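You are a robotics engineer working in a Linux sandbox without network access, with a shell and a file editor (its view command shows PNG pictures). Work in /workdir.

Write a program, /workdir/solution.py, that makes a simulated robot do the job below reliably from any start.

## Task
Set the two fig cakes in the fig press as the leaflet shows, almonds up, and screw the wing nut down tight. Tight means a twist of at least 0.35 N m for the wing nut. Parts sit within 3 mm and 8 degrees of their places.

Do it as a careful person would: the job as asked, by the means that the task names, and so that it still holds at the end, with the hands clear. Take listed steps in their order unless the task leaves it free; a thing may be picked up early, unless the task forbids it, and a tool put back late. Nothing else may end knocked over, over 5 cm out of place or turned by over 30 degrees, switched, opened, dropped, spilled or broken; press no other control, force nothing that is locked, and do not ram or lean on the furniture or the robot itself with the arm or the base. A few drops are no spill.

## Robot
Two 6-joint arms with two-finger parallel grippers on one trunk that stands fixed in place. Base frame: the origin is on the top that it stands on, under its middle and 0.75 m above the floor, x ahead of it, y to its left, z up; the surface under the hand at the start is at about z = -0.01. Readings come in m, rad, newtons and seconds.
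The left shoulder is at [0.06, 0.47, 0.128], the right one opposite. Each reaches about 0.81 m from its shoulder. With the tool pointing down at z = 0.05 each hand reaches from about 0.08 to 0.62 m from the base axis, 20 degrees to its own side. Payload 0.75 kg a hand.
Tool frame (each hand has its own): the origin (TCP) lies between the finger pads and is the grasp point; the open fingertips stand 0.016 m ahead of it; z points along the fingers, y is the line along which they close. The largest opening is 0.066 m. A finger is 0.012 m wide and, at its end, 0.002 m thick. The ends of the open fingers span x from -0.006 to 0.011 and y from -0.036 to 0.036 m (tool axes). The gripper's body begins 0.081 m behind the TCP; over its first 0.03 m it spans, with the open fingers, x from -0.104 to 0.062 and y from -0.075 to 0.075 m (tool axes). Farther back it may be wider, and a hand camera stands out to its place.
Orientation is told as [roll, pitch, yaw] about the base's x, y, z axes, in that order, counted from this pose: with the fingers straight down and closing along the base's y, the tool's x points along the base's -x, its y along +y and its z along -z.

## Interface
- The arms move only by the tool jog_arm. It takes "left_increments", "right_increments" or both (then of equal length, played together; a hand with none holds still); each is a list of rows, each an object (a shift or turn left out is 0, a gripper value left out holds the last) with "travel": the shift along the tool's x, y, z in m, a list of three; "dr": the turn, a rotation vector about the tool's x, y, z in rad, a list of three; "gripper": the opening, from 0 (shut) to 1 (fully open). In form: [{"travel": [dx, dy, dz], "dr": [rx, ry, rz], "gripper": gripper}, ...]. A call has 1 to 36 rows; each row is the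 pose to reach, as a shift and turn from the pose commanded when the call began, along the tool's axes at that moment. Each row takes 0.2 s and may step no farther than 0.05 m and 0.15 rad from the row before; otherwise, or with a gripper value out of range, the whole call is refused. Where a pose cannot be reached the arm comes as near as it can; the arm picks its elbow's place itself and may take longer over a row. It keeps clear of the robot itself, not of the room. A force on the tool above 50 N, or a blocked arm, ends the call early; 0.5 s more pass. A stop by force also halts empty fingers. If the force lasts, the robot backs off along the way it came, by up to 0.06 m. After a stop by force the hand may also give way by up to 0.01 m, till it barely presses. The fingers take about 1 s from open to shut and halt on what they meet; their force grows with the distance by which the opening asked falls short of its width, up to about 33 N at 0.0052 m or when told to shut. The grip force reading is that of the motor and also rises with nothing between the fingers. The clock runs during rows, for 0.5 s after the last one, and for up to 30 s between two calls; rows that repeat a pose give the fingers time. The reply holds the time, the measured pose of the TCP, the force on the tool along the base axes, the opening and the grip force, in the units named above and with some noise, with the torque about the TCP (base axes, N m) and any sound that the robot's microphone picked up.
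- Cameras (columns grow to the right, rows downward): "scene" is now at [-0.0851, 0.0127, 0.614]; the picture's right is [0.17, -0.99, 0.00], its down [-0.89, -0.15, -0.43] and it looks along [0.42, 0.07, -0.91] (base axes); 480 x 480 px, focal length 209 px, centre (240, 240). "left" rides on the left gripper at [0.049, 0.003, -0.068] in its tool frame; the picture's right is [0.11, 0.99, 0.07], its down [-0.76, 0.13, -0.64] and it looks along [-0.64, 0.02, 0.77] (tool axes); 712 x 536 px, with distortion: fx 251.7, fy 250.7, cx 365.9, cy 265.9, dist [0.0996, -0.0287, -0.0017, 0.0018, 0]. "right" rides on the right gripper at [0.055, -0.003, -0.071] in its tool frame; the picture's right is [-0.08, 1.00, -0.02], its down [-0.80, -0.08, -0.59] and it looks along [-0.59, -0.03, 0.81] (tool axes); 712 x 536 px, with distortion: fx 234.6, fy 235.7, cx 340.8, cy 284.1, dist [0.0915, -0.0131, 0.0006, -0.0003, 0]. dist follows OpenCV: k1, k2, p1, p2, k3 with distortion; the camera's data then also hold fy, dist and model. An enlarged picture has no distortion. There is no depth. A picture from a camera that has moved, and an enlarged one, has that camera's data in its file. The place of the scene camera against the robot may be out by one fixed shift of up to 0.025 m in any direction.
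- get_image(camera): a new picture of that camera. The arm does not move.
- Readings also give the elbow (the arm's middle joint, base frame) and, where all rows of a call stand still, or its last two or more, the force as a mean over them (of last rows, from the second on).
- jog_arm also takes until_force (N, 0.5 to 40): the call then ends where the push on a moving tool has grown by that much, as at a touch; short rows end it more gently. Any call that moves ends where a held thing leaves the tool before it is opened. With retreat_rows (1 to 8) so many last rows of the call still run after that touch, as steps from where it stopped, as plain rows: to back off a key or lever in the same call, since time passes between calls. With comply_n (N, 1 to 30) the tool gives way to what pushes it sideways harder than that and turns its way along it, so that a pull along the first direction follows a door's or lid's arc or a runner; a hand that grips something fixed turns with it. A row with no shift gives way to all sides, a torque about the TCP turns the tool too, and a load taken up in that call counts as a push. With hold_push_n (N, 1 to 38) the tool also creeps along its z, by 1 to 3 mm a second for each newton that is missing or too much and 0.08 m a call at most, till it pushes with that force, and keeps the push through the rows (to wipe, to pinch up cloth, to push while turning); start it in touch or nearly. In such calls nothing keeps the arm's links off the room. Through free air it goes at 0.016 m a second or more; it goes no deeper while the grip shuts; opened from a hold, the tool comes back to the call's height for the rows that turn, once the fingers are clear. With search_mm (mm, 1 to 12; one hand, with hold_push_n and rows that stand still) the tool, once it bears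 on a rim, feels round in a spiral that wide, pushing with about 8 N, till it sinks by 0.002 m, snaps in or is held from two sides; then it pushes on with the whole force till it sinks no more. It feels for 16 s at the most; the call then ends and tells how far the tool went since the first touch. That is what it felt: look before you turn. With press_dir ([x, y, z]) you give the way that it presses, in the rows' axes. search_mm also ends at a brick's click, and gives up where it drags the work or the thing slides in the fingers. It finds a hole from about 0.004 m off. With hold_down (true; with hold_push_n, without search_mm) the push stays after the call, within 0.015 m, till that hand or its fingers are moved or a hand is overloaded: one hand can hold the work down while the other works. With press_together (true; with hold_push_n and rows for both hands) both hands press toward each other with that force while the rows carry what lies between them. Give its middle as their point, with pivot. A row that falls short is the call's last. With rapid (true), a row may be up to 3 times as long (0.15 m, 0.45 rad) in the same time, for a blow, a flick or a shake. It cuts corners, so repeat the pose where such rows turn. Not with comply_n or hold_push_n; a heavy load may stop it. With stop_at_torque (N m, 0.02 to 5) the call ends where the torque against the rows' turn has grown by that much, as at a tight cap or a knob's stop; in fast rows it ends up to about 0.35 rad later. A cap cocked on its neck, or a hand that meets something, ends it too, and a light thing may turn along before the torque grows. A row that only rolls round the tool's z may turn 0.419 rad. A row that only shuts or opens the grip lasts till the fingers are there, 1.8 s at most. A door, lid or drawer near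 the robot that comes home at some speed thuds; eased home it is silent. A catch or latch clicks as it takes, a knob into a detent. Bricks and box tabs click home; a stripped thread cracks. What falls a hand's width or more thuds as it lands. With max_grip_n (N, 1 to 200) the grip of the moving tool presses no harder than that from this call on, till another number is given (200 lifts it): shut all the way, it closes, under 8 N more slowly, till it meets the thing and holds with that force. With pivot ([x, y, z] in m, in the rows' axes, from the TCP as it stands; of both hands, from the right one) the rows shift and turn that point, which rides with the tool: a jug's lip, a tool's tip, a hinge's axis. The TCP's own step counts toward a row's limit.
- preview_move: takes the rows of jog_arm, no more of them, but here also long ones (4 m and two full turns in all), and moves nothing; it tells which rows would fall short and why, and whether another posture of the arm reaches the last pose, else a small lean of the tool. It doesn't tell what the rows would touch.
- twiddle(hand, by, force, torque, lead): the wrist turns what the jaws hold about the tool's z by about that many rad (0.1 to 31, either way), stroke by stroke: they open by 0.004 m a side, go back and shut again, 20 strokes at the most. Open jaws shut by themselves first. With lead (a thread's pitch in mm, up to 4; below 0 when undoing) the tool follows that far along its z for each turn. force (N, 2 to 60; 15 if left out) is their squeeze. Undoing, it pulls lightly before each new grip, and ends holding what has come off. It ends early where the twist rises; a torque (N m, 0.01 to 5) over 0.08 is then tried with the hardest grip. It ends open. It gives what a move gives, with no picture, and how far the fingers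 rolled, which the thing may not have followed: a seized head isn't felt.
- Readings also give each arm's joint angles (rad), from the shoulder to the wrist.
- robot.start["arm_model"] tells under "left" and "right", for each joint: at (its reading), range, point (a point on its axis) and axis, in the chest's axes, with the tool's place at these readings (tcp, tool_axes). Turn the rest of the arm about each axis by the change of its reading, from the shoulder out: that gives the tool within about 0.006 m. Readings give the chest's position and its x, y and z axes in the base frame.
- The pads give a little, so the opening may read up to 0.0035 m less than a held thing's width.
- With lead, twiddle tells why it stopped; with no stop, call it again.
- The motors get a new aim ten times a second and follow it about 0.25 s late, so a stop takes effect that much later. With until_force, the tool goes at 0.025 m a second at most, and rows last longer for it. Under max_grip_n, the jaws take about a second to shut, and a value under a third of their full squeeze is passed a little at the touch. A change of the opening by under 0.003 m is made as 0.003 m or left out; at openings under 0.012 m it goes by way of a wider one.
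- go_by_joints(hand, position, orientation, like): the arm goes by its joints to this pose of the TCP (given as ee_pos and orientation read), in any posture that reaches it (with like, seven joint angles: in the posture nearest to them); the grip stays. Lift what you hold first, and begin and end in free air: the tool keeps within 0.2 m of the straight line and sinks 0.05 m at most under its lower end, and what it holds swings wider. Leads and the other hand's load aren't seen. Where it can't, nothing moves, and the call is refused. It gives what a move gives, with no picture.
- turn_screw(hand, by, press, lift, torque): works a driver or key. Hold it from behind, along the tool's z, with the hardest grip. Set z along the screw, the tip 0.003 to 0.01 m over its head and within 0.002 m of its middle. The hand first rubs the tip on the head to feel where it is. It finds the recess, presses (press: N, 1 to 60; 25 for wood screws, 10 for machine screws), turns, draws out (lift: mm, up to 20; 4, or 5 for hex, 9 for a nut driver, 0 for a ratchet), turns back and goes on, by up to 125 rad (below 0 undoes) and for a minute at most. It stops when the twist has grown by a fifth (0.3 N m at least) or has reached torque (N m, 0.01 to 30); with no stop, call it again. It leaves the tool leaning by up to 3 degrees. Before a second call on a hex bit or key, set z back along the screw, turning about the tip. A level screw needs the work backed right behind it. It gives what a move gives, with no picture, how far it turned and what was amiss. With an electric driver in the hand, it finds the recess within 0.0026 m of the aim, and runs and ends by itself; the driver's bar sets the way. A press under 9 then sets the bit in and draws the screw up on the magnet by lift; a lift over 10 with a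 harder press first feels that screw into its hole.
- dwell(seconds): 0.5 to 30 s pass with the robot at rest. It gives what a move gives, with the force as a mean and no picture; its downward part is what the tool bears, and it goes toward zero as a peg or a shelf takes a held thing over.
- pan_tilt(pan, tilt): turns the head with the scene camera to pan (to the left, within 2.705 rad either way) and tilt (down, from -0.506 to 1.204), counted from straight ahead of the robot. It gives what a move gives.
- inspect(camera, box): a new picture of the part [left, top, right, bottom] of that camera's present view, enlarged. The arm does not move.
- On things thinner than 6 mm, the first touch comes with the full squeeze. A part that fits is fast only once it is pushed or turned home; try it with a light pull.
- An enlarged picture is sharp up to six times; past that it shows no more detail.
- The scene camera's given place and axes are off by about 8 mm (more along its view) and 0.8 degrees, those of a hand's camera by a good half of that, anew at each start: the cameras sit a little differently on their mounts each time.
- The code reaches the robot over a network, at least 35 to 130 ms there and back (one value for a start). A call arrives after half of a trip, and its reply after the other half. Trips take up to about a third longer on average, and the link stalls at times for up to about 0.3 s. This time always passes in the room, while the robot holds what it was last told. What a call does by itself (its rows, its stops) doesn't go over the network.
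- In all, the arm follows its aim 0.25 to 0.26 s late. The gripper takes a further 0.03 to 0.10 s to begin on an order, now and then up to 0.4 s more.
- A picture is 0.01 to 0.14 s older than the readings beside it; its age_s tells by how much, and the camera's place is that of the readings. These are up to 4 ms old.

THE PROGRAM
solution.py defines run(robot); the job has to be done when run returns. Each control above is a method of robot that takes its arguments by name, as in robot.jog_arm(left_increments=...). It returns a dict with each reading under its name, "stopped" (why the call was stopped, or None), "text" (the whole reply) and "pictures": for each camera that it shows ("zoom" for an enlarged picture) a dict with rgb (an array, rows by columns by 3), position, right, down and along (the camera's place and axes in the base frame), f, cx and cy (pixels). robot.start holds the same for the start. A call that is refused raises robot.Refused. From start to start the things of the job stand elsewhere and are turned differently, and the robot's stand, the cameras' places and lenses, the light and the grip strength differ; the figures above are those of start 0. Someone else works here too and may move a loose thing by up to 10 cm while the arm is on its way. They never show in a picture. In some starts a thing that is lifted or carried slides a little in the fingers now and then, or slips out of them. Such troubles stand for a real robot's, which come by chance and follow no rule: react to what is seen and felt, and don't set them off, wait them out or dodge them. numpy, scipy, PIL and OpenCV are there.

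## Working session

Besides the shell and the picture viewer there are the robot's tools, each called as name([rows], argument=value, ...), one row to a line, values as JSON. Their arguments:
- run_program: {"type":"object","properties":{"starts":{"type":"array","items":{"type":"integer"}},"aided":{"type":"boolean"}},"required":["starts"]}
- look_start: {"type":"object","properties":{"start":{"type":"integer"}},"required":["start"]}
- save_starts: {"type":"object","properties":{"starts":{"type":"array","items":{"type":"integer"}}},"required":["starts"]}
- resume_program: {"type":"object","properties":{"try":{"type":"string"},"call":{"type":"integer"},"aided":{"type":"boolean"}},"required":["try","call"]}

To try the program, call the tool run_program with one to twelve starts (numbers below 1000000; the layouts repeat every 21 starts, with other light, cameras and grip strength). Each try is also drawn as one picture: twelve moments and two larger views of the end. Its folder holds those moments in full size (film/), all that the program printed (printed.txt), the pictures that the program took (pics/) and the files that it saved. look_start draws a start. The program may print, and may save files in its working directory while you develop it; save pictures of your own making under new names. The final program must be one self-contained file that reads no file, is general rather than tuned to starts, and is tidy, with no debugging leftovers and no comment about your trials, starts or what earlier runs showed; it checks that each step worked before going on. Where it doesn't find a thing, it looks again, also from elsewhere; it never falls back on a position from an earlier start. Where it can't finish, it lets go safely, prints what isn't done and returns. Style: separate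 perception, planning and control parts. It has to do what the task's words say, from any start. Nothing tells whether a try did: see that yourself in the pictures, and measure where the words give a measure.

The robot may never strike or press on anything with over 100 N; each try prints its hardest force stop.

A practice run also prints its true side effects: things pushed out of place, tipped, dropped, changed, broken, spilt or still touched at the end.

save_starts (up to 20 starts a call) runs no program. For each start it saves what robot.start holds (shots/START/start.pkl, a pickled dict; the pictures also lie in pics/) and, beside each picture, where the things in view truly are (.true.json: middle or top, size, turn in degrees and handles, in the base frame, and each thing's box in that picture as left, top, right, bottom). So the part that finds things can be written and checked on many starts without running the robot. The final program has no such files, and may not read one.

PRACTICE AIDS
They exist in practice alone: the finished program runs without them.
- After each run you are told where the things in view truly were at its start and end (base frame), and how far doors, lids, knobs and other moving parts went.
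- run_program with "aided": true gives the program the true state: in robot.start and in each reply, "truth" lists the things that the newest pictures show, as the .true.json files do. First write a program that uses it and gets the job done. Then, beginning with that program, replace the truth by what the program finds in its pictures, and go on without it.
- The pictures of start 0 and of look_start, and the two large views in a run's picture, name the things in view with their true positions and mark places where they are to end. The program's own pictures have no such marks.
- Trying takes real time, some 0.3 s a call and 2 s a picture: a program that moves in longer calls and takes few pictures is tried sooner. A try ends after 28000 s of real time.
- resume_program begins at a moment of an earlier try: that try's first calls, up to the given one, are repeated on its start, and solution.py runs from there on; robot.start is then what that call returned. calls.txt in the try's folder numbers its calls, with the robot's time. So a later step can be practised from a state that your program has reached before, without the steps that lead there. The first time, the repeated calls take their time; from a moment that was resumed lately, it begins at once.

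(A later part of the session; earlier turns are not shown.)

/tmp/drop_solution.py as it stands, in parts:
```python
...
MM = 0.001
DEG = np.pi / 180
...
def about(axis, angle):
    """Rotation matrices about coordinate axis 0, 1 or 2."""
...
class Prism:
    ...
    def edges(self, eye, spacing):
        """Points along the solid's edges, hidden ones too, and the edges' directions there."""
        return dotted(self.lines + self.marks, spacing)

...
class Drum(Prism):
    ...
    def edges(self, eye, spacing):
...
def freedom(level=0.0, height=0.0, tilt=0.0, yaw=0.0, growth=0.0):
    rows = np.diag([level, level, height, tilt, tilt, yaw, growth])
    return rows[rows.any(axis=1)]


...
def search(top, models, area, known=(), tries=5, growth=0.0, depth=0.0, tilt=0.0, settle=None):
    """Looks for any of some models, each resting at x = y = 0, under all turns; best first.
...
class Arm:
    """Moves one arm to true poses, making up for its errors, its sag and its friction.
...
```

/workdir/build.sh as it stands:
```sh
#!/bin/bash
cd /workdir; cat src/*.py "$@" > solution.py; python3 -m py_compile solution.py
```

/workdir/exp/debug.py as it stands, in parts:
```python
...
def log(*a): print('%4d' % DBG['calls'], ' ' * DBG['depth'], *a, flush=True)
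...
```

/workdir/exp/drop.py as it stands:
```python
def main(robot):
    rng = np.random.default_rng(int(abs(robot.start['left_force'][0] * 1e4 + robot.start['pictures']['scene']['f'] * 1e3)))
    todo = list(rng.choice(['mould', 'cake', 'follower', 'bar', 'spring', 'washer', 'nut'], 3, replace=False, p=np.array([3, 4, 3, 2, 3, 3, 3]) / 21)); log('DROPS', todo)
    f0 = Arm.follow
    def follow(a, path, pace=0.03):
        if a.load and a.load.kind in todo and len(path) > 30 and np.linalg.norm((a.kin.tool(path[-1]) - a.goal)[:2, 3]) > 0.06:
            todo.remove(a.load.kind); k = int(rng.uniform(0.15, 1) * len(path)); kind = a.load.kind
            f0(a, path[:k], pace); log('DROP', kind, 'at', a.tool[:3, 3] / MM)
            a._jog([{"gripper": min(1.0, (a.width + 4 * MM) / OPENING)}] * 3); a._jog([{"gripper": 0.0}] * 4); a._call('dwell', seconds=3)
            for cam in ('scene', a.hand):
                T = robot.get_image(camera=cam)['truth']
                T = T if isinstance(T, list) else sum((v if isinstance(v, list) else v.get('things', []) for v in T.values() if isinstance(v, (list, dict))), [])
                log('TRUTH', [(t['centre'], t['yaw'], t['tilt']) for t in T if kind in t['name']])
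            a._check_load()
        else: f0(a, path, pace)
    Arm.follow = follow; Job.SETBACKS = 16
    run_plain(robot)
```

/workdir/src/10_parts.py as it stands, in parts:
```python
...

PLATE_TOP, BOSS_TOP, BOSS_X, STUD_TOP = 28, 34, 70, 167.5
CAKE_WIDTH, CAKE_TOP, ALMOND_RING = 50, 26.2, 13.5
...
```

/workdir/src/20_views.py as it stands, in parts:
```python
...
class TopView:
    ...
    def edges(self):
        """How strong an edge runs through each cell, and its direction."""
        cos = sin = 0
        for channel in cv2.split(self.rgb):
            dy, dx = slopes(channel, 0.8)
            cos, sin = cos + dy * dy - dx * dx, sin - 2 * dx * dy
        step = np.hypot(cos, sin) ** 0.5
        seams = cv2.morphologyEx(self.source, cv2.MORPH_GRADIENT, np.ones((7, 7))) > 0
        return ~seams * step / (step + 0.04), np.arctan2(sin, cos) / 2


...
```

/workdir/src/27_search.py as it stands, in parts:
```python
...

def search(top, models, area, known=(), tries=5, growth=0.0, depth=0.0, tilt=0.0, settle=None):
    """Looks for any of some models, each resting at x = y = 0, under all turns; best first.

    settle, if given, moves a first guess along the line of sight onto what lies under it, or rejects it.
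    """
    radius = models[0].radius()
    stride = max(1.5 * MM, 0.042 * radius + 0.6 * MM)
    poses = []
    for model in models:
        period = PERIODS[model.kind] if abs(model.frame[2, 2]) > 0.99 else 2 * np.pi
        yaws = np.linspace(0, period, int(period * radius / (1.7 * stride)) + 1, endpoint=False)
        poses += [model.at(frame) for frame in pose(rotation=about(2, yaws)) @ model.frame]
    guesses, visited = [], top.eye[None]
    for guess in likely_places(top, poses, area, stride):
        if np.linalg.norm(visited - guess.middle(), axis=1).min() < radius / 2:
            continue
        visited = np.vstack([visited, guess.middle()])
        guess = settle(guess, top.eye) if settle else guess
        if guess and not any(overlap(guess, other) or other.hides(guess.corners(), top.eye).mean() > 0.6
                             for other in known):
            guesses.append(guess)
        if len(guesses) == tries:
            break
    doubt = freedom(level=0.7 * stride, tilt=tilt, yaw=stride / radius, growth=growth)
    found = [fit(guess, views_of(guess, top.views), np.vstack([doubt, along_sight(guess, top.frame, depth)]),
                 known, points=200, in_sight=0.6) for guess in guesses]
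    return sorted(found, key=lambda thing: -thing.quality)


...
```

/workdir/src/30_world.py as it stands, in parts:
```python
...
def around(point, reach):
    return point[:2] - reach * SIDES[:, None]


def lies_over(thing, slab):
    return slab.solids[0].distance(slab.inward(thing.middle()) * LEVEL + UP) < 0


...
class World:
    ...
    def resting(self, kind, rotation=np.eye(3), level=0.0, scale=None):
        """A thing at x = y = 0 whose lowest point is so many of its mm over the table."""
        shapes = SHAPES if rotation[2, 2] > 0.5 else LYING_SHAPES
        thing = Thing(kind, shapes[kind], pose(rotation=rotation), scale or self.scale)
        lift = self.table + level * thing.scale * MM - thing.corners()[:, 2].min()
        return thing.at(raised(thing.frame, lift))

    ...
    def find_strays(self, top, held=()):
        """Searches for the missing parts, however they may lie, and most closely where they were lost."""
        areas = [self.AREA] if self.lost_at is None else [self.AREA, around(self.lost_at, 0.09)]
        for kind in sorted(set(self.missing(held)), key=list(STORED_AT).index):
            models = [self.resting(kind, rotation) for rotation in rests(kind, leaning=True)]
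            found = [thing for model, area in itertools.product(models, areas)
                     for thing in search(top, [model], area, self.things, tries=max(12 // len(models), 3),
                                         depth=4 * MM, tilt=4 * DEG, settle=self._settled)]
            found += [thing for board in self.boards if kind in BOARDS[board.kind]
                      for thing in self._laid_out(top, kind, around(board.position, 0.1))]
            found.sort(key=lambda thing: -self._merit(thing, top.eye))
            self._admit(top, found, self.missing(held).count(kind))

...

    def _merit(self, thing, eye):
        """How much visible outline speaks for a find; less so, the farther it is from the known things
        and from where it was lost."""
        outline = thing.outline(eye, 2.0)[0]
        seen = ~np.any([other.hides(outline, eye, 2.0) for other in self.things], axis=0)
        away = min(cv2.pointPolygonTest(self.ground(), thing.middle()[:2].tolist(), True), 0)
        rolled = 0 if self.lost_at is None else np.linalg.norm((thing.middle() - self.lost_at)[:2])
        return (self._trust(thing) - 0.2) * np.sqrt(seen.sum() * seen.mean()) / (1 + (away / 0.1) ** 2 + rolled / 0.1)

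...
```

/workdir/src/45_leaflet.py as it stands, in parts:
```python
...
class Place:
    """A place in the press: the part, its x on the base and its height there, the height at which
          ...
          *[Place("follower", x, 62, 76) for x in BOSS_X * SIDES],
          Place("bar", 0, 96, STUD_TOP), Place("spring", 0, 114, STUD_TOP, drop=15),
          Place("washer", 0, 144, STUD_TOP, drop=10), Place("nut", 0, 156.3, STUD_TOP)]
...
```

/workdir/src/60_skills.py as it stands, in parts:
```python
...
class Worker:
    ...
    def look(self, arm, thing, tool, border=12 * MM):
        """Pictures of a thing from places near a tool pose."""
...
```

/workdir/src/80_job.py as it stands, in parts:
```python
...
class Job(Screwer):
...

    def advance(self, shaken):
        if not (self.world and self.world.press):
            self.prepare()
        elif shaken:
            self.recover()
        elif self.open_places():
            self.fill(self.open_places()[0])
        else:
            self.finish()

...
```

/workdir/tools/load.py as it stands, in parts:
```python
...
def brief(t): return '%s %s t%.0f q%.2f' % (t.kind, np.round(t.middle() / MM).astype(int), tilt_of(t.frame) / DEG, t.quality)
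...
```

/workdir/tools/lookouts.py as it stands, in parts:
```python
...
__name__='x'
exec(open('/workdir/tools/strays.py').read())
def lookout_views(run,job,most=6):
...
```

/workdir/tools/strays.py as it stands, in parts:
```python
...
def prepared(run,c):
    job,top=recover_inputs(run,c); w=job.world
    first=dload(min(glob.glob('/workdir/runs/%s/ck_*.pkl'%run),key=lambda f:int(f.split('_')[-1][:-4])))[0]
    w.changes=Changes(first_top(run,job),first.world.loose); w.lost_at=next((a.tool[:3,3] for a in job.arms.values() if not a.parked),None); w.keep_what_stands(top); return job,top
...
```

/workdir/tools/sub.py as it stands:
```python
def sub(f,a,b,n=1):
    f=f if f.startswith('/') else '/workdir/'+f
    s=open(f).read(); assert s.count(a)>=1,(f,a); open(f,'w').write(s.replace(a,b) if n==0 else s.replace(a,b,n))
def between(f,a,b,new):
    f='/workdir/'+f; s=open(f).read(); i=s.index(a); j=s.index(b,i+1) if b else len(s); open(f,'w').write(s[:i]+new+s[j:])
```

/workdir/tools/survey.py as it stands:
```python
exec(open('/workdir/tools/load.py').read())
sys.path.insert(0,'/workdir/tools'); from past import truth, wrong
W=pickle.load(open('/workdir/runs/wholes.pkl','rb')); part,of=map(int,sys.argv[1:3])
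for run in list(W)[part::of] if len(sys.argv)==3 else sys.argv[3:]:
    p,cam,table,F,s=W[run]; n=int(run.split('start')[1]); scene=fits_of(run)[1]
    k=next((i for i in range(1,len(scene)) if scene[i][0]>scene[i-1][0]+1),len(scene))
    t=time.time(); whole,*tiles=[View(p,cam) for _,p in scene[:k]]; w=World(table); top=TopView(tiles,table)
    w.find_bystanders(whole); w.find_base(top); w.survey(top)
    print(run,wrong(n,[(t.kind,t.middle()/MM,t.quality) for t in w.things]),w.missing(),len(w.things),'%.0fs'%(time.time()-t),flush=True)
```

```bash
cd /workdir && export OMP_NUM_THREADS=1 && python3 - <<'E'
exec(open('/workdir/tools/sub.py').read())
sub('src/27_search.py','tries=5, growth=0.0, depth=0.0, tilt=0.0, settle=None):','tries=5, level=0.0, depth=0.0, tilt=0.0, growth=0.0, settle=None):')
sub('src/27_search.py','''    settle, if given,''','''    level, depth, tilt and growth tell how far a first guess may be out, beyond the search's own stride.
    settle, if given,''')
sub('src/27_search.py','freedom(level=0.7 * stride, tilt','freedom(level=0.7 * stride + level, tilt')
sub('src/30_world.py','depth=4 * MM, tilt=4 * DEG, settle','level=1.5 * MM, depth=4 * MM, tilt=4 * DEG, settle')
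E
(timeout 570 python3 tools/strays.py 0 2 > /tmp/s0.txt 2>&1 & timeout 570 python3 tools/strays.py 1 2 > /tmp/s1.txt 2>&1; wait); cat /tmp/s0.txt /tmp/s1.txt | sort -k3,3 | cut -c1-230
```

```text
82 568 bar ['bar [419 -37   1] t1 q0.80 ax-142 err 4 true t0'] 6s 
82 613 bar ['bar [ 357 -138    5] t3 q0.83 ax-110 err 8 true t0'] 6s 
85 538 bar ['bar [276 -83   4] t3 q0.90 ax-1 err 5 true t4'] 5s 
63 254 cake ['cake [349 396  14] t180 q0.87 ax165 err 2 true t0'] 26s 
64 264 cake ['cake [325 179   7] t1 q0.73 ax169 err 6 true t0'] 28s 
64 322 cake ['cake [301 171   9] t0 q0.71 ax147 err 6 true t0'] 26s 
65 462 cake ['cake [317 249   5] t0 q0.69 ax0 err 3 true t0'] 31s 
70 256 cake ['cake [280  81  12] t1 q0.69 ax-169 err 3 true t0'] 28s 
70 261 cake ['cake [ 30 100  13] t1 q0.75 ax-155 err 4 true t0'] 26s 
73 245 cake ['cake [ 74 191  23] t92 q0.71 ax116 err 7 true t90'] 25s 
79 258 cake ['cake [ 36 101   8] t180 q0.85 ax-46 err 4 true t180'] 25s 
79 262 cake ['cake [309 -21   9] t0 q0.76 ax160 err 4 true t0'] 22s 
90 246 cake ['cake [220 277  12] t0 q0.74 ax-22 err 8 true t0'] 27s 
63 447 follower ['follower [165 133  16] t103 q0.47 ax-175 err 1 true t102'] 43s 
64 527 follower ['follower [392 135  13] t112 q0.62 ax34 err 7 true t111'] 46s 
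67 518 follower ['follower [400 186  18] t109 q0.47 ax-29 err 3 true t111'] 52s 
67 550 follower ['follower [362 128  17] t109 q0.45 ax-32 err 3 true t111'] 50s 
90 436 follower ['follower [246 -78  17] t1 q0.59 ax168 err 2 true t0'] 43s 
98 452 follower ['follower [224 338  17] t1 q0.54 ax-125 err 3 true t0'] 45s 
65 119 mould ['mould [324 248  25] t31 q0.63 ax75 err 3 true t30'] 16s 
67 117 mould ['mould [319 131  20] t0 q0.47 ax66 err 3 true t0'] 15s 
67 117 mould ['mould [324  51  25] t89 q0.61 ax-42 err 3 true t90'] 11s 
63 928 nut ['nut [199  -6   4] t1 q0.71 ax39 err 2 true t0'] 23s 
70 879 nut ['nut [287 214  10] t1 q0.58 ax61 err 3 true t0'] 25s 
70 897 nut ['nut [257 214   6] t94 q0.53 ax-161 err 4 true t96'] 20s 
73 853 nut ['nut [252   1   8] t1 q0.72 ax-11 err 7 true t0'] 23s 
75 950 nut ['nut [122 -37   7] t70 q0.35 ax27 err 4 true t68'] 20s 
85 875 nut ['nut [308 284   5] t2 q0.57 ax91 err 8 true t0'] 23s 
67 896 spring ['spring [262 184   5] t95 q0.40 ax70 err 4 true t90'] 10s 
70 673 spring ['spring [302 177  12] t1 q0.61 ax72 err 3 true t0'] 10s 
70 684 spring ['spring [301 178  12] t1 q0.61 ax19 err 3 true t0'] 9s 
75 686 spring ['spring [203  92  36] t2 q0.62 ax21 err 7 true t0'] 7s 
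82 712 spring ['spring [353 -92   0] t96 q0.32 ax-46 err 2 true t90'] 8s 
82 759 spring ['spring [375   7   6] t6 q0.39 ax-2 err 141 true t0'] 8s ['spring [376   7   5] t6 q0.39 m0.7', 'spring [376   7   4] t5 q0.38 m0.6', 'spring [374   7  -1] t82 q0.32 m0.4']
85 674 spring ['spring [282 340   9] t93 q0.42 ax-112 err 8 true t90'] 8s 
90 756 spring ['spring [141 -84   3] t84 q0.38 ax-167 err 3 true t90'] 8s 
98 730 spring ['spring [261 227  24] t91 q0.40 ax176 err 289 true t90'] 7s ['spring [221 134  32] t3 q0.28 m0.1', 'spring [184 -24  -1] t88 q0.21 m0.1', 'spring [261 227  24] t91 q0.40 m0.1']
64 907 washer ['washer [365 109  -6] t1 q0.77 ax-43 err 6 true t0'] 6s 
65 999 washer ['washer [218 -90  -7] t1 q0.73 ax-72 err 1 true t0'] 5s 
73 728 washer ['washer [  80 -191    8] t0 q0.80 ax0 err 8 true t0'] 5s 
75 825 washer ['washer [ 137 -166    7] t9 q0.71 ax139 err 4 true t0'] 5s 
79 754 washer ['washer [303 114  -5] t1 q0.28 ax-65 err 72 true t0'] 5s ['washer [374 376  16] t0 q0.24 m0.1', 'washer [344 296   3] t5 q0.25 m0.0', 'washer [222 -32  29] t24 q0.21 m0.0']
79 962 washer ['washer [275 228   1] t25 q0.34 ax152 err 167 true t0'] 5s ['washer [332 295  10] t30 q0.34 m0.2', 'washer [275 228   1] t25 q0.34 m0.1', 'washer [148 363   1] t28 q0.23 m0.1']
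```

```bash
cd /workdir && export OMP_NUM_THREADS=1 && cat > /tmp/ly7.py <<'E'
__name__='x'
exec(open('/workdir/tools/strays.py').read())
job,top=prepared('034_start98',730); w=job.world; p=np.array([.173,-.047,.008])
m=w.resting('spring',about(0,np.pi/2))
f0=fit
def fit(t,*a,**k):
    o=f0(t,*a,**k); print(brief(t),'->',brief(o),'m%.2f'%w._merit(o,top.eye)); return o
F=search(top,[m],around(w.lost_at,.09),w.things,tries=6,level=1.5*MM,depth=4*MM,tilt=4*DEG,settle=w._settled)
a,b=[((np.array(q)-top.CORNER)/MM).astype(int) for q in ((.11,-.11),(.24,.02))]
s=np.s_[a[0]:b[0],a[1]:b[1]]
cv2.imwrite('/tmp/ls.png',cv2.resize(np.hstack([top.rgb[s][...,::-1],np.repeat((255*top.edges[0][s])[...,None],3,2).astype(np.uint8)]),None,fx=4,fy=4))
E
python3 /tmp/ly7.py
```

```text
spring [219  17  25] t90 q0.19 -> spring [221  29  25] t90 q0.17 m-0.01
spring [243   6  25] t90 q0.15 -> spring [238  -1  26] t85 q0.20 m0.02
spring [182 -23   0] t90 q0.15 -> spring [184 -24  -1] t88 q0.21 m0.11
spring [246  21  25] t90 q0.14 -> spring [243  23  25] t90 q0.00 m-0.00
spring [183 -50   8] t90 q0.13 -> spring [190 -49   8] t89 q0.19 m-0.08
spring [182 -67   8] t90 q0.13 -> spring [180 -65   7] t95 q0.19 m-0.07
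```

View /tmp/ls.png

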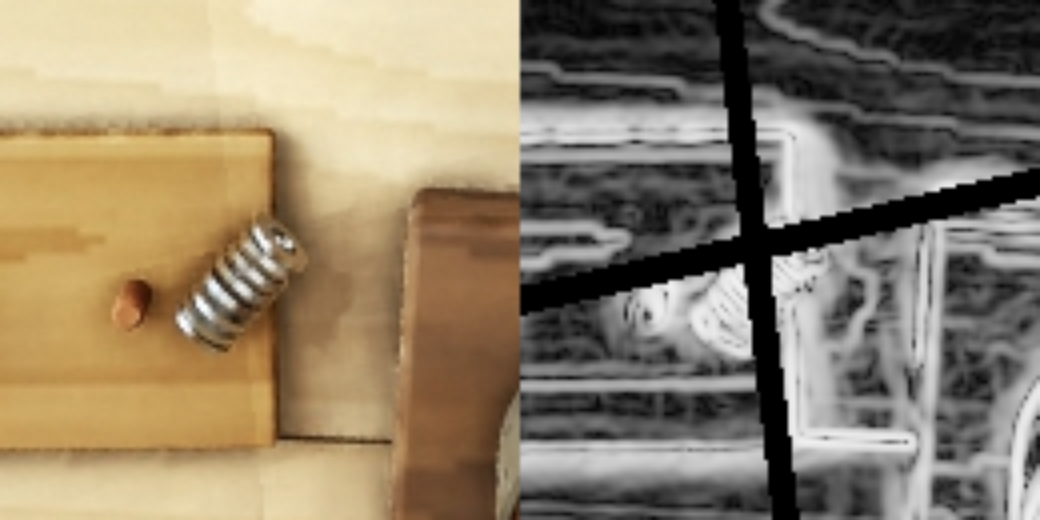

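```bash
cd /workdir && export OMP_NUM_THREADS=1 && python3 - <<'E'
exec(open('/workdir/tools/sub.py').read())
sub('src/20_views.py','''        step = np.hypot(cos, sin) ** 0.5
        seams = cv2.morphologyEx(self.source, cv2.MORPH_GRADIENT, np.ones((7, 7))) > 0
        return ~seams * step / (step + 0.04), np.arctan2(sin, cos) / 2''','''        least, most = [operation(self.source, np.ones((7, 7))) for operation in (cv2.erode, cv2.dilate)]
        step = (least > 0) * np.maximum(np.hypot(cos, sin) ** 0.5 - np.float32(0.05) * (least < most), 0)
        return step / (step + 0.04), np.arctan2(sin, cos) / 2''')
sub('src/20_views.py','"""How strong an edge runs through each cell, and its direction."""','"""How strong an edge runs through each cell, and its direction; faint ones on seams are left out."""')
E
(timeout 575 python3 tools/strays.py 0 2 > /tmp/s0.txt 2>&1 & timeout 575 python3 tools/strays.py 1 2 > /tmp/s1.txt 2>&1; wait); cat /tmp/s0.txt /tmp/s1.txt | wc -l; cat /tmp/s0.txt /tmp/s1.txt | sort -k3,3 | grep -E "spring|err [0-9]{2}|\[\]" | cut -c1-230
```

```text
43
67 896 spring ['spring [262 184   5] t95 q0.40 ax70 err 4 true t90'] 9s 
70 673 spring ['spring [302 177  12] t1 q0.61 ax72 err 3 true t0'] 8s 
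70 684 spring ['spring [301 178  12] t1 q0.61 ax19 err 3 true t0'] 8s 
75 686 spring ['spring [203  92  36] t2 q0.62 ax21 err 7 true t0'] 8s 
82 712 spring ['spring [353 -92   0] t96 q0.32 ax-46 err 2 true t90'] 8s 
82 759 spring ['spring [375   7   6] t6 q0.39 ax-2 err 141 true t0'] 7s ['spring [376   7   5] t6 q0.39 m0.7', 'spring [376   7   4] t5 q0.38 m0.6', 'spring [374   7  -1] t82 q0.32 m0.4']
85 674 spring ['spring [282 340   9] t93 q0.42 ax-112 err 8 true t90'] 7s 
90 756 spring ['spring [141 -84   3] t84 q0.38 ax-167 err 3 true t90'] 7s 
98 730 spring ['spring [175 -48   5] t88 q0.34 ax138 err 4 true t90'] 7s 
79 754 washer ['washer [303 114  -5] t1 q0.28 ax-65 err 72 true t0'] 5s ['washer [374 376  16] t0 q0.24 m0.1', 'washer [290 306  13] t0 q0.23 m0.1', 'washer [226 114  29] t28 q0.21 m0.0']
79 962 washer ['washer [298 116   1] t25 q0.40 ax144 err 69 true t0'] 5s ['washer [332 295  10] t30 q0.34 m0.2', 'washer [287 308  17] t0 q0.22 m0.1', 'washer [222 -32  30] t26 q0.21 m0.0']
```

```bash
cd /workdir && export OMP_NUM_THREADS=1 && (timeout 570 python3 tools/survey.py 0 2 > /tmp/v0.txt 2>&1 & timeout 570 python3 tools/survey.py 1 2 > /tmp/v1.txt 2>&1; wait); cat /tmp/v0.txt /tmp/v1.txt | cut -c1-200
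```

```text
026_start11 [] [] 18 18s
026_start6 [] [] 18 19s
027_start11 [] [] 18 21s
027_start13 [] [] 18 23s
027_start15 [] [] 18 18s
030_start14 [] [] 18 21s
030_start17 [] [] 18 18s
030_start21 [] [] 18 18s
030_start25 [] [] 18 18s
030_start40 [] [] 18 17s
031_start34 [] [] 18 19s
031_start48 ['base [351  80  75] q0.52 off 89'] [] 18 19s
031_start50 [] [] 18 19s
031_start61 [] [] 18 18s
026_start3 [] [] 18 19s
026_start7 [] [] 18 20s
027_start12 [] [] 18 22s
027_start14 [] [] 18 21s
027_start3 [] [] 18 19s
030_start16 [] [] 18 19s
030_start18 [] [] 18 19s
030_start23 [] [] 18 19s
030_start26 [] [] 18 19s
031_start10 [] [] 18 20s
031_start43 [] [] 18 19s
031_start49 [] [] 18 18s
031_start55 [] [] 18 18s
031_start9 [] [] 18 17s
```

```bash
cd /workdir && export OMP_NUM_THREADS=1 && cat tools/past.py; grep -m1 "prepare ->" runs/031_start48/out.txt | cut -c1-700; python3 - <<'E'
import itertools
L=[l.split() for l in open('/workdir/runs/035_start217/calls.txt')]
for k,g in itertools.groupby(L,key=lambda l:l[3]):
    g=list(g)
    if (k=='inspect' and len(g)>3) or k=='go_by_joints': print(k,g[0][0],g[0][1],len(g),end=' | ')
E
ls runs/035_start217/pics/*.png | wc -l
```

```text
import re,glob,json,sys,numpy as np
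NAMES={'press base':'base','steel mould':'mould','fig cake':'cake','wooden follower':'follower','press bar':'bar','press spring':'spring','brass washer':'washer','wing nut':'nut'}
def truth(n):
    out=[]
    for f in glob.glob('/workdir/shots/%d/pics/*.true.json'%(n%21)):
        d=json.load(open(f)); d=d if isinstance(d,list) else d['things']
        for t in d:
            k=NAMES.get(t['name'],t['name']); c=np.array(t['centre'])*1000
            if not any(k==a and np.linalg.norm(c-b)<5 for a,b in out): out.append((k,c))
    return out
def wrong(n,things):
    T=truth(n); out=[]
    for k,p,q in things:
        d=[np.linalg.norm((p-c)[:2]) for a,c in T if a==k]
        if d and min(d)>30: out.append('%s %s q%.2f off %.0f'%(k,np.round(p).astype(int),q,min(d)))
    for k in {a for a,c in T}-{k for k,p,q in things}-{'stoneware crock'}: out.append('no '+k)
    return out
if __name__=='__main__':
    for f in sorted(glob.glob('/workdir/runs/0[2-9]*/out.txt')):
        l=[l for l in open(f) if 'prepare ->' in l]
        if not l: continue
        n=int(re.search(r'start(\d+)',f).group(1))
        things=[(k.strip(),np.array(p.split(),float),float(q)) for k,p,q in re.findall(r'([a-z ]+) \[([-\d ]+)\] t\d+ q([\d.]+)',l[0])]
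        print(f.split('/')[-2],wrong(n,things),'leaflet q',[q for k,p,q in things if k=='leaflet'])
  80  prepare -> scale 1.010 table -7.3 leaflet [538 467 130] t0 q0.48, fig board [273 421  -2] t0 q0.43, peg board [  92 -161   -3] t0 q0.53, pegs [  89 -128    9] t0 q0.00, bar [489 -30  -3] t0 q0.88, mould [ 77 313  16] t0 q0.64, mould [167 328  16] t0 q0.64, cake [286 470  15] t0 q0.77, cake [268 383  16] t0 q0.73, follower [ 235 -148   13] t0 q0.53, follower [ 362 -105   12] t0 q0.48, nut [  74 -239   11] t0 q0.62, washer [  93 -161   14] t0 q0.78, spring [ 100 -102   17] t0 q0.66, base [350  80  75] t0 q0.54
go_by_joints 2 2.8 1 | go_by_joints 4 7.7 1 | inspect 6 7.9 15 | go_by_joints 50 58.7 1 | go_by_joints 80 114.2 1 | go_by_joints 289 360.9 1 | go_by_joints 354 433.9 1 | go_by_joints 426 512.2 1 | go_by_joints 531 625.8 1 | inspect 532 625.9 15 | go_by_joints 600 688.8 1 | go_by_joints 1034 1308.9 1 | 168
```

```bash
cd /workdir && export OMP_NUM_THREADS=1 && python3 - <<'E'
exec(open('/workdir/tools/sub.py').read())
sub('src/10_parts.py','PLATE_TOP, BOSS_TOP, BOSS_X, STUD_TOP = 28, 34, 70, 167.5','PLATE_TOP, BOSS_TOP, BOSS_X, BAR_TOP, STUD_TOP = 28, 34, 70, 114, 167.5')
sub('src/45_leaflet.py','Place("spring", 0, 114,','Place("spring", 0, BAR_TOP,')
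sub('src/30_world.py','''            found.sort(key=lambda thing: -self._merit(thing, top.eye))''','''            found += self._on_bar(top, kind)
            found.sort(key=lambda thing: -self._merit(thing, top.eye))''')
sub('src/30_world.py','''    def _merit(self, thing, eye):''','''    def _on_bar(self, top, kind):
        """Finds of a part that stands on the bar, once that is in the press."""
        model = self.resting(kind, level=BAR_TOP)
        return [thing for bar in self.press if bar.kind == "bar"
                for thing in search(top, [model], around(bar.position, 0.1), self.things, tries=3, depth=3 * MM,
                                    settle=lambda guess, _: guess if lies_over(guess, bar) else None)]

    def _merit(self, thing, eye):''')
E
(timeout 575 python3 tools/strays.py 0 2 spring washer nut > /tmp/s0.txt 2>&1 & timeout 575 python3 tools/strays.py 1 2 spring washer nut > /tmp/s1.txt 2>&1; wait); cat /tmp/s0.txt /tmp/s1.txt | sort -k3,3 | cut -c1-230
```

```text
63 928 nut ['nut [199  -6   4] t1 q0.71 ax39 err 2 true t0'] 22s 
70 879 nut ['nut [287 214  10] t1 q0.58 ax61 err 3 true t0'] 21s 
70 897 nut ['nut [257 214   6] t94 q0.53 ax-161 err 4 true t96'] 20s 
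73 853 nut ['nut [252   1   8] t1 q0.72 ax-11 err 7 true t0'] 20s 
75 950 nut ['nut [122 -37   7] t70 q0.35 ax27 err 4 true t68'] 20s 
85 875 nut ['nut [308 284   5] t2 q0.57 ax91 err 8 true t0'] 21s 
67 896 spring ['spring [262 184   5] t95 q0.40 ax70 err 4 true t90'] 10s 
70 673 spring ['spring [302 177  12] t1 q0.61 ax72 err 3 true t0'] 8s 
70 684 spring ['spring [301 178  12] t1 q0.61 ax19 err 3 true t0'] 9s 
75 686 spring ['spring [203  92  36] t2 q0.62 ax21 err 7 true t0'] 7s 
82 712 spring ['spring [353 -92   0] t96 q0.32 ax-46 err 2 true t90'] 8s 
82 759 spring ['spring [293   6 116] t0 q0.68 ax0 err 4 true t0'] 7s 
85 674 spring ['spring [282 340   9] t93 q0.42 ax-112 err 8 true t90'] 7s 
90 756 spring ['spring [141 -84   3] t84 q0.38 ax-167 err 3 true t90'] 7s 
98 730 spring ['spring [175 -48   5] t88 q0.34 ax138 err 4 true t90'] 7s 
64 907 washer ['washer [365 109  -6] t1 q0.77 ax-43 err 6 true t0'] 5s 
65 999 washer ['washer [218 -90  -7] t1 q0.73 ax-72 err 1 true t0'] 5s 
73 728 washer ['washer [  80 -191    8] t0 q0.80 ax0 err 8 true t0'] 6s 
75 825 washer ['washer [ 137 -166    7] t9 q0.71 ax139 err 4 true t0'] 5s 
79 754 washer ['washer [303 114  -5] t1 q0.28 ax-65 err 72 true t0'] 5s ['washer [374 376  16] t0 q0.24 m0.1', 'washer [290 306  13] t0 q0.23 m0.1', 'washer [197  11 117] t0 q0.21 m0.0']
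79 962 washer ['washer [298 116   1] t25 q0.40 ax144 err 69 true t0'] 5s ['washer [332 295  10] t30 q0.34 m0.2', 'washer [287 308  17] t0 q0.22 m0.1', 'washer [222 -32  30] t26 q0.21 m0.0']
```

```bash
cd /workdir && python3 - <<'E'
exec(open('/workdir/tools/sub.py').read())
between('exp/drop.py',"    todo = list(","    f0 = Arm.follow","    todo = ['spring'] + list(rng.choice(['mould', 'cake', 'follower', 'bar', 'washer', 'nut'], 1)); log('DROPS', todo)\n")
sub('src/80_job.py','''    def advance(self, shaken):
''','''    def advance(self, shaken):
        """Takes the next step; after a setback, that is a new look."""
''')
E
python3 tools/lint.py && ./build.sh exp/debug.py exp/drop.py && echo built
```

```text
lines 2498 long []
built
```

run_program(starts=[217,67,82,98,70,131,135,139,142,146], aided=true)

```text
start 217: the program ran to its end; ended at 1441 s after 1137 calls; force stops 0; side effects: none; picture: runs/036_start217/film.png
truly, at the start (base frame, m): press base middle [0.18, 0.083, 0.084], turned -98.0 degrees; steel mould middle [0.039, 0.314, 0.021], turned -62.0 degrees; fig cake middle [0.214, -0.206, 0.02], turned 111.0 degrees; wooden follower middle [0.31, -0.083, 0.02], turned -85.0 degrees; steel mould middle [0.252, 0.319, 0.021], turned -66.0 degrees; fig cake middle [0.198, -0.13, 0.02], turned 126.0 degrees; wooden follower middle [0.394, -0.215, 0.02], turned -6.0 degrees; press bar middle [0.387, -0.045, 0.006], turned -104.0 degrees; press spring middle [0.356, 0.216, 0.02], turned 104.0 degrees; brass washer middle [0.354, 0.255, 0.02], turned 104.0 degrees; wing nut middle [0.345, 0.33, 0.018], turned -53.0 degrees; peg board middle [0.354, 0.255, 0.009], turned 92.0 degrees; fig board middle [0.199, -0.173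, 0.001], turned 91.0 degrees; leaflet middle [0.584, 0.355, 0.12], turned -92.0 degrees; stoneware crock middle [0.585, -0.284, 0.068], turned -77.0 degrees
truly, at the end (base frame, m): press base middle [0.179, 0.083, 0.084], turned -99.0 degrees; steel mould middle [0.167, 0.011, 0.051], turned -115.0 degrees; wooden follower middle [0.19, 0.155, 0.084], turned -99.0 degrees; steel mould middle [0.19, 0.155, 0.051], turned 2.0 degrees; wooden follower middle [0.167, 0.012, 0.085], turned 81.0 degrees; press bar middle [0.178, 0.083, 0.105], turned -100.0 degrees; press spring middle [0.178, 0.083, 0.13], turned 81.0 degrees; brass washer middle [0.179, 0.083, 0.148], turned 119.0 degrees; wing nut middle [0.179, 0.083, 0.164], turned -130.0 degrees; peg board middle [0.354, 0.255, 0.009], turned 92.0 degrees; leaflet middle [0.584, 0.355, 0.12], turned -92.0 degrees; fig board middle [0.199, -0.173, 0.001], turned 91.0 degrees
1134  finish -> nut at [  0.3   1.2 149. ] over washer 2.7
Done: the press is assembled and its nut is tight.
1137  end t=1869 cpu=149

start 67: the program ran to its end; ended at 1573 s after 1249 calls; force stops 0; side effects: none; picture: runs/036_start67/film.png
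truly, at the start (base frame, m): press base middle [0.21, 0.048, 0.077], turned -106.0 degrees; steel mould middle [0.204, 0.374, 0.019], turned -50.0 degrees; fig cake middle [0.111, -0.198, 0.019], turned -155.0 degrees; wooden follower middle [0.31, -0.087, 0.018], turned -101.0 degrees; steel mould middle [0.212, -0.231, 0.019], turned -123.0 degrees; fig cake middle [0.075, -0.288, 0.019], turned 14.0 degrees; wooden follower middle [0.128, 0.267, 0.018], turned 10.0 degrees; press bar middle [0.444, -0.126, 0.004], turned -78.0 degrees; press spring middle [0.385, 0.364, 0.018], turned -121.0 degrees; brass washer middle [0.356, 0.315, 0.017], turned 91.0 degrees; wing nut middle [0.346, 0.263, 0.016], turned 50.0 degrees; peg board middle [0.356, 0.315, 0.007], turned -100.0 degrees; leaflet middle [0.608, 0.321, 0.133], turned -91.0 degrees; fig board middle [0.1, -0.228, 0.0], turned -97.0 degrees; stoneware crock middle [0.428, -0.37, 0.066], turned -83.0 degrees
truly, at the end (base frame, m): press base middle [0.209, 0.049, 0.077], turned -107.0 degrees; steel mould middle [0.229, 0.114, 0.046], turned 56.0 degrees; wooden follower middle [0.189, -0.016, 0.078], turned -107.0 degrees; steel mould middle [0.189, -0.017, 0.046], turned 27.0 degrees; wooden follower middle [0.229, 0.114, 0.079], turned -107.0 degrees; press bar middle [0.208, 0.048, 0.098], turned -107.0 degrees; press spring middle [0.209, 0.048, 0.121], turned 69.0 degrees; brass washer middle [0.208, 0.049, 0.139], turned 45.0 degrees; wing nut middle [0.209, 0.049, 0.154], turned -156.0 degrees; stoneware crock middle [0.428, -0.37, 0.066], turned -83.0 degrees; peg board middle [0.351, 0.317, 0.007], turned -99.0 degrees; fig board middle [0.1, -0.228, 0.0], turned -97.0 degrees
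1246  finish -> nut at [  0.    1.4 149.4] over washer 2.4
Done: the press is assembled and its nut is tight.
1249  end t=2148 cpu=218

start 82: the program ran to its end; ended at 1514 s after 1322 calls; force stops 0; side effects: none; picture: runs/036_start82/film.png
truly, at the start (base frame, m): press base middle [0.26, 0.058, 0.074], turned -66.0 degrees; steel mould middle [0.425, -0.262, 0.014], turned -68.0 degrees; fig cake middle [0.371, 0.358, 0.015], turned -44.0 degrees; wooden follower middle [0.273, 0.315, 0.013], turned -65.0 degrees; steel mould middle [0.321, -0.103, 0.014], turned -114.0 degrees; fig cake middle [0.417, 0.272, 0.015], turned 133.0 degrees; wooden follower middle [0.095, 0.301, 0.013], turned -49.0 degrees; press bar middle [0.449, -0.061, -0.001], turned -120.0 degrees; press spring middle [0.235, -0.118, 0.013], turned -35.0 degrees; brass washer middle [0.222, -0.203, 0.013], turned -82.0 degrees; wing nut middle [0.209, -0.272, 0.011], turned -132.0 degrees; peg board middle [0.222, -0.203, 0.002], turned -88.0 degrees; fig board middle [0.391, 0.307, -0.005], turned -71.0 degrees; stoneware crock middle [0.627, -0.278, 0.061], turned -81.0 degrees; leaflet middle [0.595, 0.411, 0.116], turned -84.0 degrees
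truly, at the end (base frame, m): press base middle [0.261, 0.058, 0.074], turned -66.0 degrees; steel mould middle [0.289, -0.006, 0.042], turned 165.0 degrees; wooden follower middle [0.232, 0.12, 0.075], turned -66.0 degrees; steel mould middle [0.233, 0.121, 0.042], turned 164.0 degrees; wooden follower middle [0.289, -0.005, 0.075], turned -65.0 degrees; press bar middle [0.26, 0.058, 0.095], turned -66.0 degrees; press spring middle [0.236, -0.086, -0.001], turned 129.0 degrees; brass washer middle [0.222, -0.203, 0.013], turned -82.0 degrees; wing nut middle [0.209, -0.272, 0.011], turned -132.0 degrees; fig board middle [0.391, 0.307, -0.005], turned -71.0 degrees; peg board middle [0.222, -0.203, 0.002], turned -88.0 degrees; leaflet middle [0.595, 0.411, 0.116], turned -84.0 degrees
Not done: a nut is not in the press.
Not done: the nut is not tight.
1322  end t=2004 cpu=396

start 98: the program ran to its end; ended at 1509 s after 1188 calls; force stops 0; side effects: none; picture: runs/036_start98/film.png
truly, at the start (base frame, m): press base middle [0.214, 0.113, 0.074], turned -93.0 degrees; steel mould middle [0.312, -0.096, 0.015], turned -125.0 degrees; fig cake middle [0.362, 0.4, 0.015], turned -19.0 degrees; wooden follower middle [0.217, 0.353, 0.014], turned -147.0 degrees; steel mould middle [0.112, 0.3, 0.015], turned -86.0 degrees; fig cake middle [0.353, 0.33, 0.015], turned 107.0 degrees; wooden follower middle [0.308, -0.181, 0.014], turned 9.0 degrees; press bar middle [0.417, -0.09, 0.001], turned -88.0 degrees; press spring middle [0.183, -0.06, 0.014], turned -171.0 degrees; brass washer middle [0.18, -0.137, 0.014], turned -107.0 degrees; wing nut middle [0.177, -0.22, 0.012], turned -45.0 degrees; peg board middle [0.18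, -0.137, 0.004], turned -89.0 degrees; fig board middle [0.35, 0.364, -0.003], turned -94.0 degrees; leaflet middle [0.574, 0.372, 0.12], turned -97.0 degrees; stoneware crock middle [0.544, -0.406, 0.065], turned -115.0 degrees
truly, at the end (base frame, m): press base middle [0.219, 0.115, 0.074], turned -101.0 degrees; steel mould middle [0.206, 0.049, 0.043], turned 27.0 degrees; fig cake middle [0.232, 0.184, 0.039], turned 83.0 degrees; wooden follower middle [0.232, 0.182, 0.075], turned 80.0 degrees; steel mould middle [0.232, 0.183, 0.043], turned -149.0 degrees; fig cake middle [0.207, 0.049, 0.038], turned -14.0 degrees; wooden follower middle [0.207, 0.049, 0.074], turned 80.0 degrees; press bar middle [0.219, 0.116, 0.094], turned -100.0 degrees; press spring middle [0.22, 0.116, 0.117], turned -109.0 degrees; brass washer middle [0.219, 0.115, 0.134], turned -123.0 degrees; wing nut middle [0.219, 0.115, 0.149], turned -22.0 degrees; fig board middle [0.35, 0.364, -0.003], turned -93.0 degrees; stoneware crock middle [0.544, -0.406, 0.065], turned -115.0 degrees; leaflet middle [0.574, 0.372, 0.12], turned -97.0 degrees
1185  finish -> nut at [ -1.5  -0.  149.5] over washer 2.3
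Done: the press is assembled and its nut is tight.
1188  end t=2004 cpu=206

start 70: the program ran to its end; ended at 1936 s after 1474 calls; force stops 0; side effects: none; picture: runs/036_start70/film.png
truly, at the start (base frame, m): press base middle [0.18, 0.083, 0.084], turned -98.0 degrees; steel mould middle [0.039, 0.314, 0.021], turned -62.0 degrees; fig cake middle [0.214, -0.206, 0.02], turned 111.0 degrees; wooden follower middle [0.31, -0.083, 0.02], turned -85.0 degrees; steel mould middle [0.252, 0.319, 0.021], turned -66.0 degrees; fig cake middle [0.198, -0.13, 0.02], turned 126.0 degrees; wooden follower middle [0.394, -0.215, 0.02], turned -6.0 degrees; press bar middle [0.387, -0.045, 0.006], turned -104.0 degrees; press spring middle [0.356, 0.216, 0.02], turned 104.0 degrees; brass washer middle [0.354, 0.255, 0.02], turned 104.0 degrees; wing nut middle [0.345, 0.33, 0.018], turned -53.0 degrees; fig board middle [0.199, -0.173, 0.001], turned 91.0 degrees; peg board middle [0.354, 0.255, 0.009], turned 92.0 degrees; stoneware crock middle [0.585, -0.284, 0.068], turned -77.0 degrees; leaflet middle [0.584, 0.355, 0.12], turned -92.0 degrees
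truly, at the end (base frame, m): press base middle [0.18, 0.083, 0.084], turned -98.0 degrees; steel mould middle [0.17, 0.011, 0.051], turned -114.0 degrees; wooden follower middle [0.191, 0.155, 0.085], turned -98.0 degrees; steel mould middle [0.191, 0.155, 0.051], turned 2.0 degrees; wooden follower middle [0.17, 0.011, 0.085], turned 82.0 degrees; press bar middle [0.18, 0.083, 0.106], turned -98.0 degrees; press spring middle [0.18, 0.083, 0.131], turned 98.0 degrees; brass washer middle [0.181, 0.083, 0.149], turned 68.0 degrees; wing nut middle [0.249, 0.235, 0.006], turned -88.0 degrees; peg board middle [0.354, 0.256, 0.009], turned 92.0 degrees; leaflet middle [0.584, 0.355, 0.12], turned -92.0 degrees; fig board middle [0.199, -0.173, 0.001], turned 91.0 degrees
Not done: a nut is not in the press.
Not done: the nut is not tight.
1474  end t=2618 cpu=753

start 131: the program ran to its end; ended at 1547 s after 1237 calls; force stops 0; side effects: none; picture: runs/036_start131/film.png
truly, at the start (base frame, m): press base middle [0.142, 0.02, 0.076], turned -95.0 degrees; steel mould middle [0.117, 0.328, 0.016], turned -62.0 degrees; fig cake middle [0.307, 0.242, 0.017], turned -8.0 degrees; wooden follower middle [0.277, -0.097, 0.015], turned -109.0 degrees; steel mould middle [0.09, 0.23, 0.016], turned -134.0 degrees; fig cake middle [0.298, 0.149, 0.017], turned 9.0 degrees; wooden follower middle [0.235, -0.263, 0.015], turned -39.0 degrees; press bar middle [0.327, -0.174, 0.001], turned -99.0 degrees; press spring middle [0.134, -0.173, 0.015], turned -115.0 degrees; brass washer middle [0.133, -0.237, 0.015], turned -106.0 degrees; wing nut middle [0.126, -0.302, 0.013], turned -37.0 degrees; fig board middle [0.301, 0.194,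 -0.002], turned -80.0 degrees; stoneware crock middle [0.415, -0.457, 0.06], turned -145.0 degrees; peg board middle [0.133, -0.237, 0.004], turned -91.0 degrees; leaflet middle [0.498, 0.332, 0.121], turned -92.0 degrees
truly, at the end (base frame, m): press base middle [0.142, 0.02, 0.076], turned -96.0 degrees; steel mould middle [0.149, 0.089, 0.044], turned 52.0 degrees; wooden follower middle [0.148, 0.089, 0.076], turned -96.0 degrees; steel mould middle [0.135, -0.049, 0.044], turned -168.0 degrees; fig cake middle [0.136, -0.048, 0.04], turned -6.0 degrees; wooden follower middle [0.134, -0.048, 0.076], turned -96.0 degrees; press bar middle [0.141, 0.02, 0.096], turned -96.0 degrees; press spring middle [0.141, 0.019, 0.12], turned 152.0 degrees; brass washer middle [0.142, 0.021, 0.137], turned -171.0 degrees; wing nut middle [0.142, 0.02, 0.153], turned 40.0 degrees; stoneware crock middle [0.415, -0.457, 0.06], turned -145.0 degrees; leaflet middle [0.498, 0.332, 0.121], turned -92.0 degrees; peg board middle [0.133, -0.238, 0.004], turned -91.0 degrees; fig board middle [0.301, 0.194, -0.002], turned -80.0 degrees
1234  finish -> nut at [ -0.4   0.1 148.9] over washer 3.3
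Done: the press is assembled and its nut is tight.
1237  end t=2046 cpu=178

start 135: the program ran to its end; ended at 1593 s after 1248 calls; force stops 0; side effects: none; picture: runs/036_start135/film.png
truly, at the start (base frame, m): press base middle [0.27, 0.064, 0.084], turned -103.0 degrees; steel mould middle [0.09, 0.328, 0.023], turned -64.0 degrees; fig cake middle [0.15, -0.287, 0.024], turned -132.0 degrees; wooden follower middle [0.341, -0.142, 0.022], turned -130.0 degrees; steel mould middle [0.272, 0.303, 0.023], turned -54.0 degrees; fig cake middle [0.22, -0.211, 0.024], turned 163.0 degrees; wooden follower middle [0.428, -0.201, 0.022], turned -25.0 degrees; press bar middle [0.467, -0.056, 0.008], turned -89.0 degrees; press spring middle [0.449, 0.233, 0.022], turned -59.0 degrees; brass washer middle [0.445, 0.315, 0.022], turned 66.0 degrees; wing nut middle [0.452, 0.368, 0.02], turned 158.0 degrees; peg board middle [0.445, 0.315, 0.011], turned 82.0 degrees; fig board middle [0.185, -0.251, 0.004], turned 61.0 degrees; leaflet middle [0.666, 0.286, 0.128], turned -87.0 degrees; stoneware crock middle [0.684, -0.316, 0.077], turned -112.0 degrees
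truly, at the end (base frame, m): press base middle [0.27, 0.064, 0.084], turned -104.0 degrees; steel mould middle [0.254, -0.005, 0.051], turned -96.0 degrees; fig cake middle [0.253, -0.005, 0.047], turned 8.0 degrees; wooden follower middle [0.288, 0.132, 0.085], turned -103.0 degrees; steel mould middle [0.288, 0.132, 0.051], turned -37.0 degrees; wooden follower middle [0.255, -0.005, 0.085], turned 77.0 degrees; press bar middle [0.271, 0.063, 0.105], turned -103.0 degrees; press spring middle [0.271, 0.064, 0.129], turned -25.0 degrees; brass washer middle [0.271, 0.064, 0.147], turned -96.0 degrees; wing nut middle [0.27, 0.064, 0.162], turned 100.0 degrees; fig board middle [0.185, -0.251, 0.004], turned 61.0 degrees; peg board middle [0.445, 0.315, 0.011], turned 82.0 degrees
1245  finish -> nut at [  0.4   1.2 149.1] over washer 2.4
Done: the press is assembled and its nut is tight.
1248  end t=2038 cpu=213

start 139: the program ran to its end; ended at 1538 s after 1224 calls; force stops 0; side effects: none; picture: runs/036_start139/film.png
truly, at the start (base frame, m): press base middle [0.255, 0.1, 0.076], turned -83.0 degrees; steel mould middle [0.192, -0.233, 0.016], turned -108.0 degrees; fig cake middle [0.292, 0.374, 0.016], turned 83.0 degrees; wooden follower middle [0.206, -0.122, 0.015], turned -100.0 degrees; steel mould middle [0.188, 0.318, 0.016], turned -81.0 degrees; fig cake middle [0.326, 0.305, 0.016], turned -92.0 degrees; wooden follower middle [0.104, 0.338, 0.015], turned -15.0 degrees; press bar middle [0.385, -0.089, 0.001], turned -114.0 degrees; press spring middle [0.12, -0.101, 0.015], turned 14.0 degrees; brass washer middle [0.105, -0.165, 0.014], turned 94.0 degrees; wing nut middle [0.073, -0.224, 0.013], turned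 68.0 degrees; peg board middle [0.105, -0.165, 0.004], turned -104.0 degrees; fig board middle [0.312, 0.342, -0.003], turned -88.0 degrees; leaflet middle [0.543, 0.382, 0.131], turned -79.0 degrees
truly, at the end (base frame, m): press base middle [0.254, 0.099, 0.076], turned -84.0 degrees; steel mould middle [0.261, 0.029, 0.044], turned 63.0 degrees; wooden follower middle [0.262, 0.03, 0.077], turned -83.0 degrees; steel mould middle [0.246, 0.169, 0.044], turned 14.0 degrees; wooden follower middle [0.246, 0.168, 0.077], turned 96.0 degrees; press bar middle [0.254, 0.099, 0.097], turned -84.0 degrees; press spring middle [0.254, 0.099, 0.121], turned 52.0 degrees; brass washer middle [0.255, 0.099, 0.138], turned 95.0 degrees; wing nut middle [0.254, 0.099, 0.154], turned -62.0 degrees; fig board middle [0.312, 0.342, -0.003], turned -88.0 degrees; leaflet middle [0.543, 0.382, 0.131], turned -79.0 degrees; stoneware crock middle [0.517, -0.367, 0.062], turned -104.0 degrees
1221  finish -> nut at [ -0.2   0.8 147.7] over washer 2.1
Done: the press is assembled and its nut is tight.
1224  end t=2056 cpu=199

start 142: the program ran to its end; ended at 1364 s after 1168 calls; force stops 0; side effects: fig washer was dropped, not set down; picture: runs/036_start142/film.png
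truly, at the start (base frame, m): press base middle [0.212, 0.089, 0.082], turned -100.0 degrees; steel mould middle [0.16, 0.352, 0.017], turned -85.0 degrees; fig cake middle [0.15, -0.141, 0.016], turned -152.0 degrees; wooden follower middle [0.246, 0.311, 0.016], turned -92.0 degrees; steel mould middle [0.283, -0.088, 0.017], turned -85.0 degrees; fig cake middle [0.124, -0.245, 0.016], turned 54.0 degrees; wooden follower middle [0.278, -0.206, 0.016], turned -34.0 degrees; press bar middle [0.431, -0.099, 0.001], turned -152.0 degrees; press spring middle [0.422, 0.419, 0.016], turned -45.0 degrees; brass washer middle [0.382, 0.386, 0.016], turned 47.0 degrees; wing nut middle [0.349, 0.306, 0.014], turned -110.0 degrees; fig board middle [0.142, -0.202, -0.004], turned -95.0 degrees; leaflet middle [0.562, 0.307, 0.132], turned -105.0 degrees; peg board middle [0.382, 0.386, 0.004], turned -120.0 degrees
truly, at the end (base frame, m): press base middle [0.342, 0.087, 0.082], turned -95.0 degrees; steel mould middle [0.35, 0.162, 0.047], turned 0.0 degrees; wooden follower middle [0.35, 0.162, 0.083], turned -95.0 degrees; steel mould middle [0.336, 0.011, 0.047], turned 74.0 degrees; wooden follower middle [0.336, 0.011, 0.083], turned -95.0 degrees; press bar middle [0.342, 0.086, 0.104], turned 85.0 degrees; press spring middle [0.343, 0.086, 0.13], turned 78.0 degrees; brass washer middle [0.423, 0.237, -0.006], turned 39.0 degrees; wing nut middle [0.349, 0.306, 0.014], turned -110.0 degrees; stoneware crock middle [0.468, -0.445, 0.068], turned -120.0 degrees; peg board middle [0.381, 0.385, 0.004], turned -120.0 degrees; leaflet middle [0.562, 0.307, 0.132], turned -105.0 degrees; fig board middle [0.142, -0.202, -0.004], turned -95.0 degrees
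Not done: a nut is not in the press.
Not done: the nut is not tight.
1168  end t=1782 cpu=290

start 146: the program ran to its end; ended at 1718 s after 1390 calls; force stops 0; side effects: none; picture: runs/036_start146/film.png
truly, at the start (base frame, m): press base middle [0.175, 0.076, 0.08], turned -96.0 degrees; steel mould middle [0.306, -0.243, 0.018], turned -59.0 degrees; fig cake middle [0.421, 0.27, 0.016], turned 145.0 degrees; wooden follower middle [0.245, 0.29, 0.017], turned -114.0 degrees; steel mould middle [0.308, -0.156, 0.018], turned -113.0 degrees; fig cake middle [0.391, 0.18, 0.016], turned 35.0 degrees; wooden follower middle [0.147, 0.356, 0.017], turned -35.0 degrees; press bar middle [0.406, -0.147, 0.002], turned -91.0 degrees; press spring middle [0.207, -0.141, 0.017], turned -157.0 degrees; brass washer middle [0.195, -0.208, 0.016], turned -97.0 degrees; wing nut middle [0.179, -0.29, 0.014], turned -23.0 degrees; peg board middle [0.194, -0.208, 0.005], turned -101.0 degrees; fig board middle [0.4, 0.247, -0.003], turned -111.0 degrees; leaflet middle [0.581, 0.372, 0.117], turned -89.0 degrees; stoneware crock middle [0.519, -0.42, 0.064], turned -130.0 degrees
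truly, at the end (base frame, m): press base middle [0.175, 0.073, 0.08], turned -96.0 degrees; steel mould middle [0.167, 0.0, 0.047], turned -156.0 degrees; wooden follower middle [0.167, 0.001, 0.081], turned 84.0 degrees; steel mould middle [0.183, 0.146, 0.047], turned -164.0 degrees; wooden follower middle [0.183, 0.147, 0.081], turned 84.0 degrees; press bar middle [0.176, 0.074, 0.102], turned -96.0 degrees; press spring middle [0.176, 0.074, 0.127], turned -177.0 degrees; brass washer middle [0.176, 0.074, 0.146], turned -121.0 degrees; wing nut middle [0.175, 0.073, 0.162], turned 147.0 degrees; stoneware crock middle [0.519, -0.42, 0.064], turned -130.0 degrees; peg board middle [0.194, -0.209, 0.005], turned -101.0 degrees; fig board middle [0.4, 0.247, -0.003], turned -111.0 degrees; leaflet middle [0.581, 0.372, 0.117], turned -89.0 degrees
1387  finish -> nut at [ -0.1   0.1 149.1] over washer 2.7
Done: the press is assembled and its nut is tight.
1390  end t=2249 cpu=222
```

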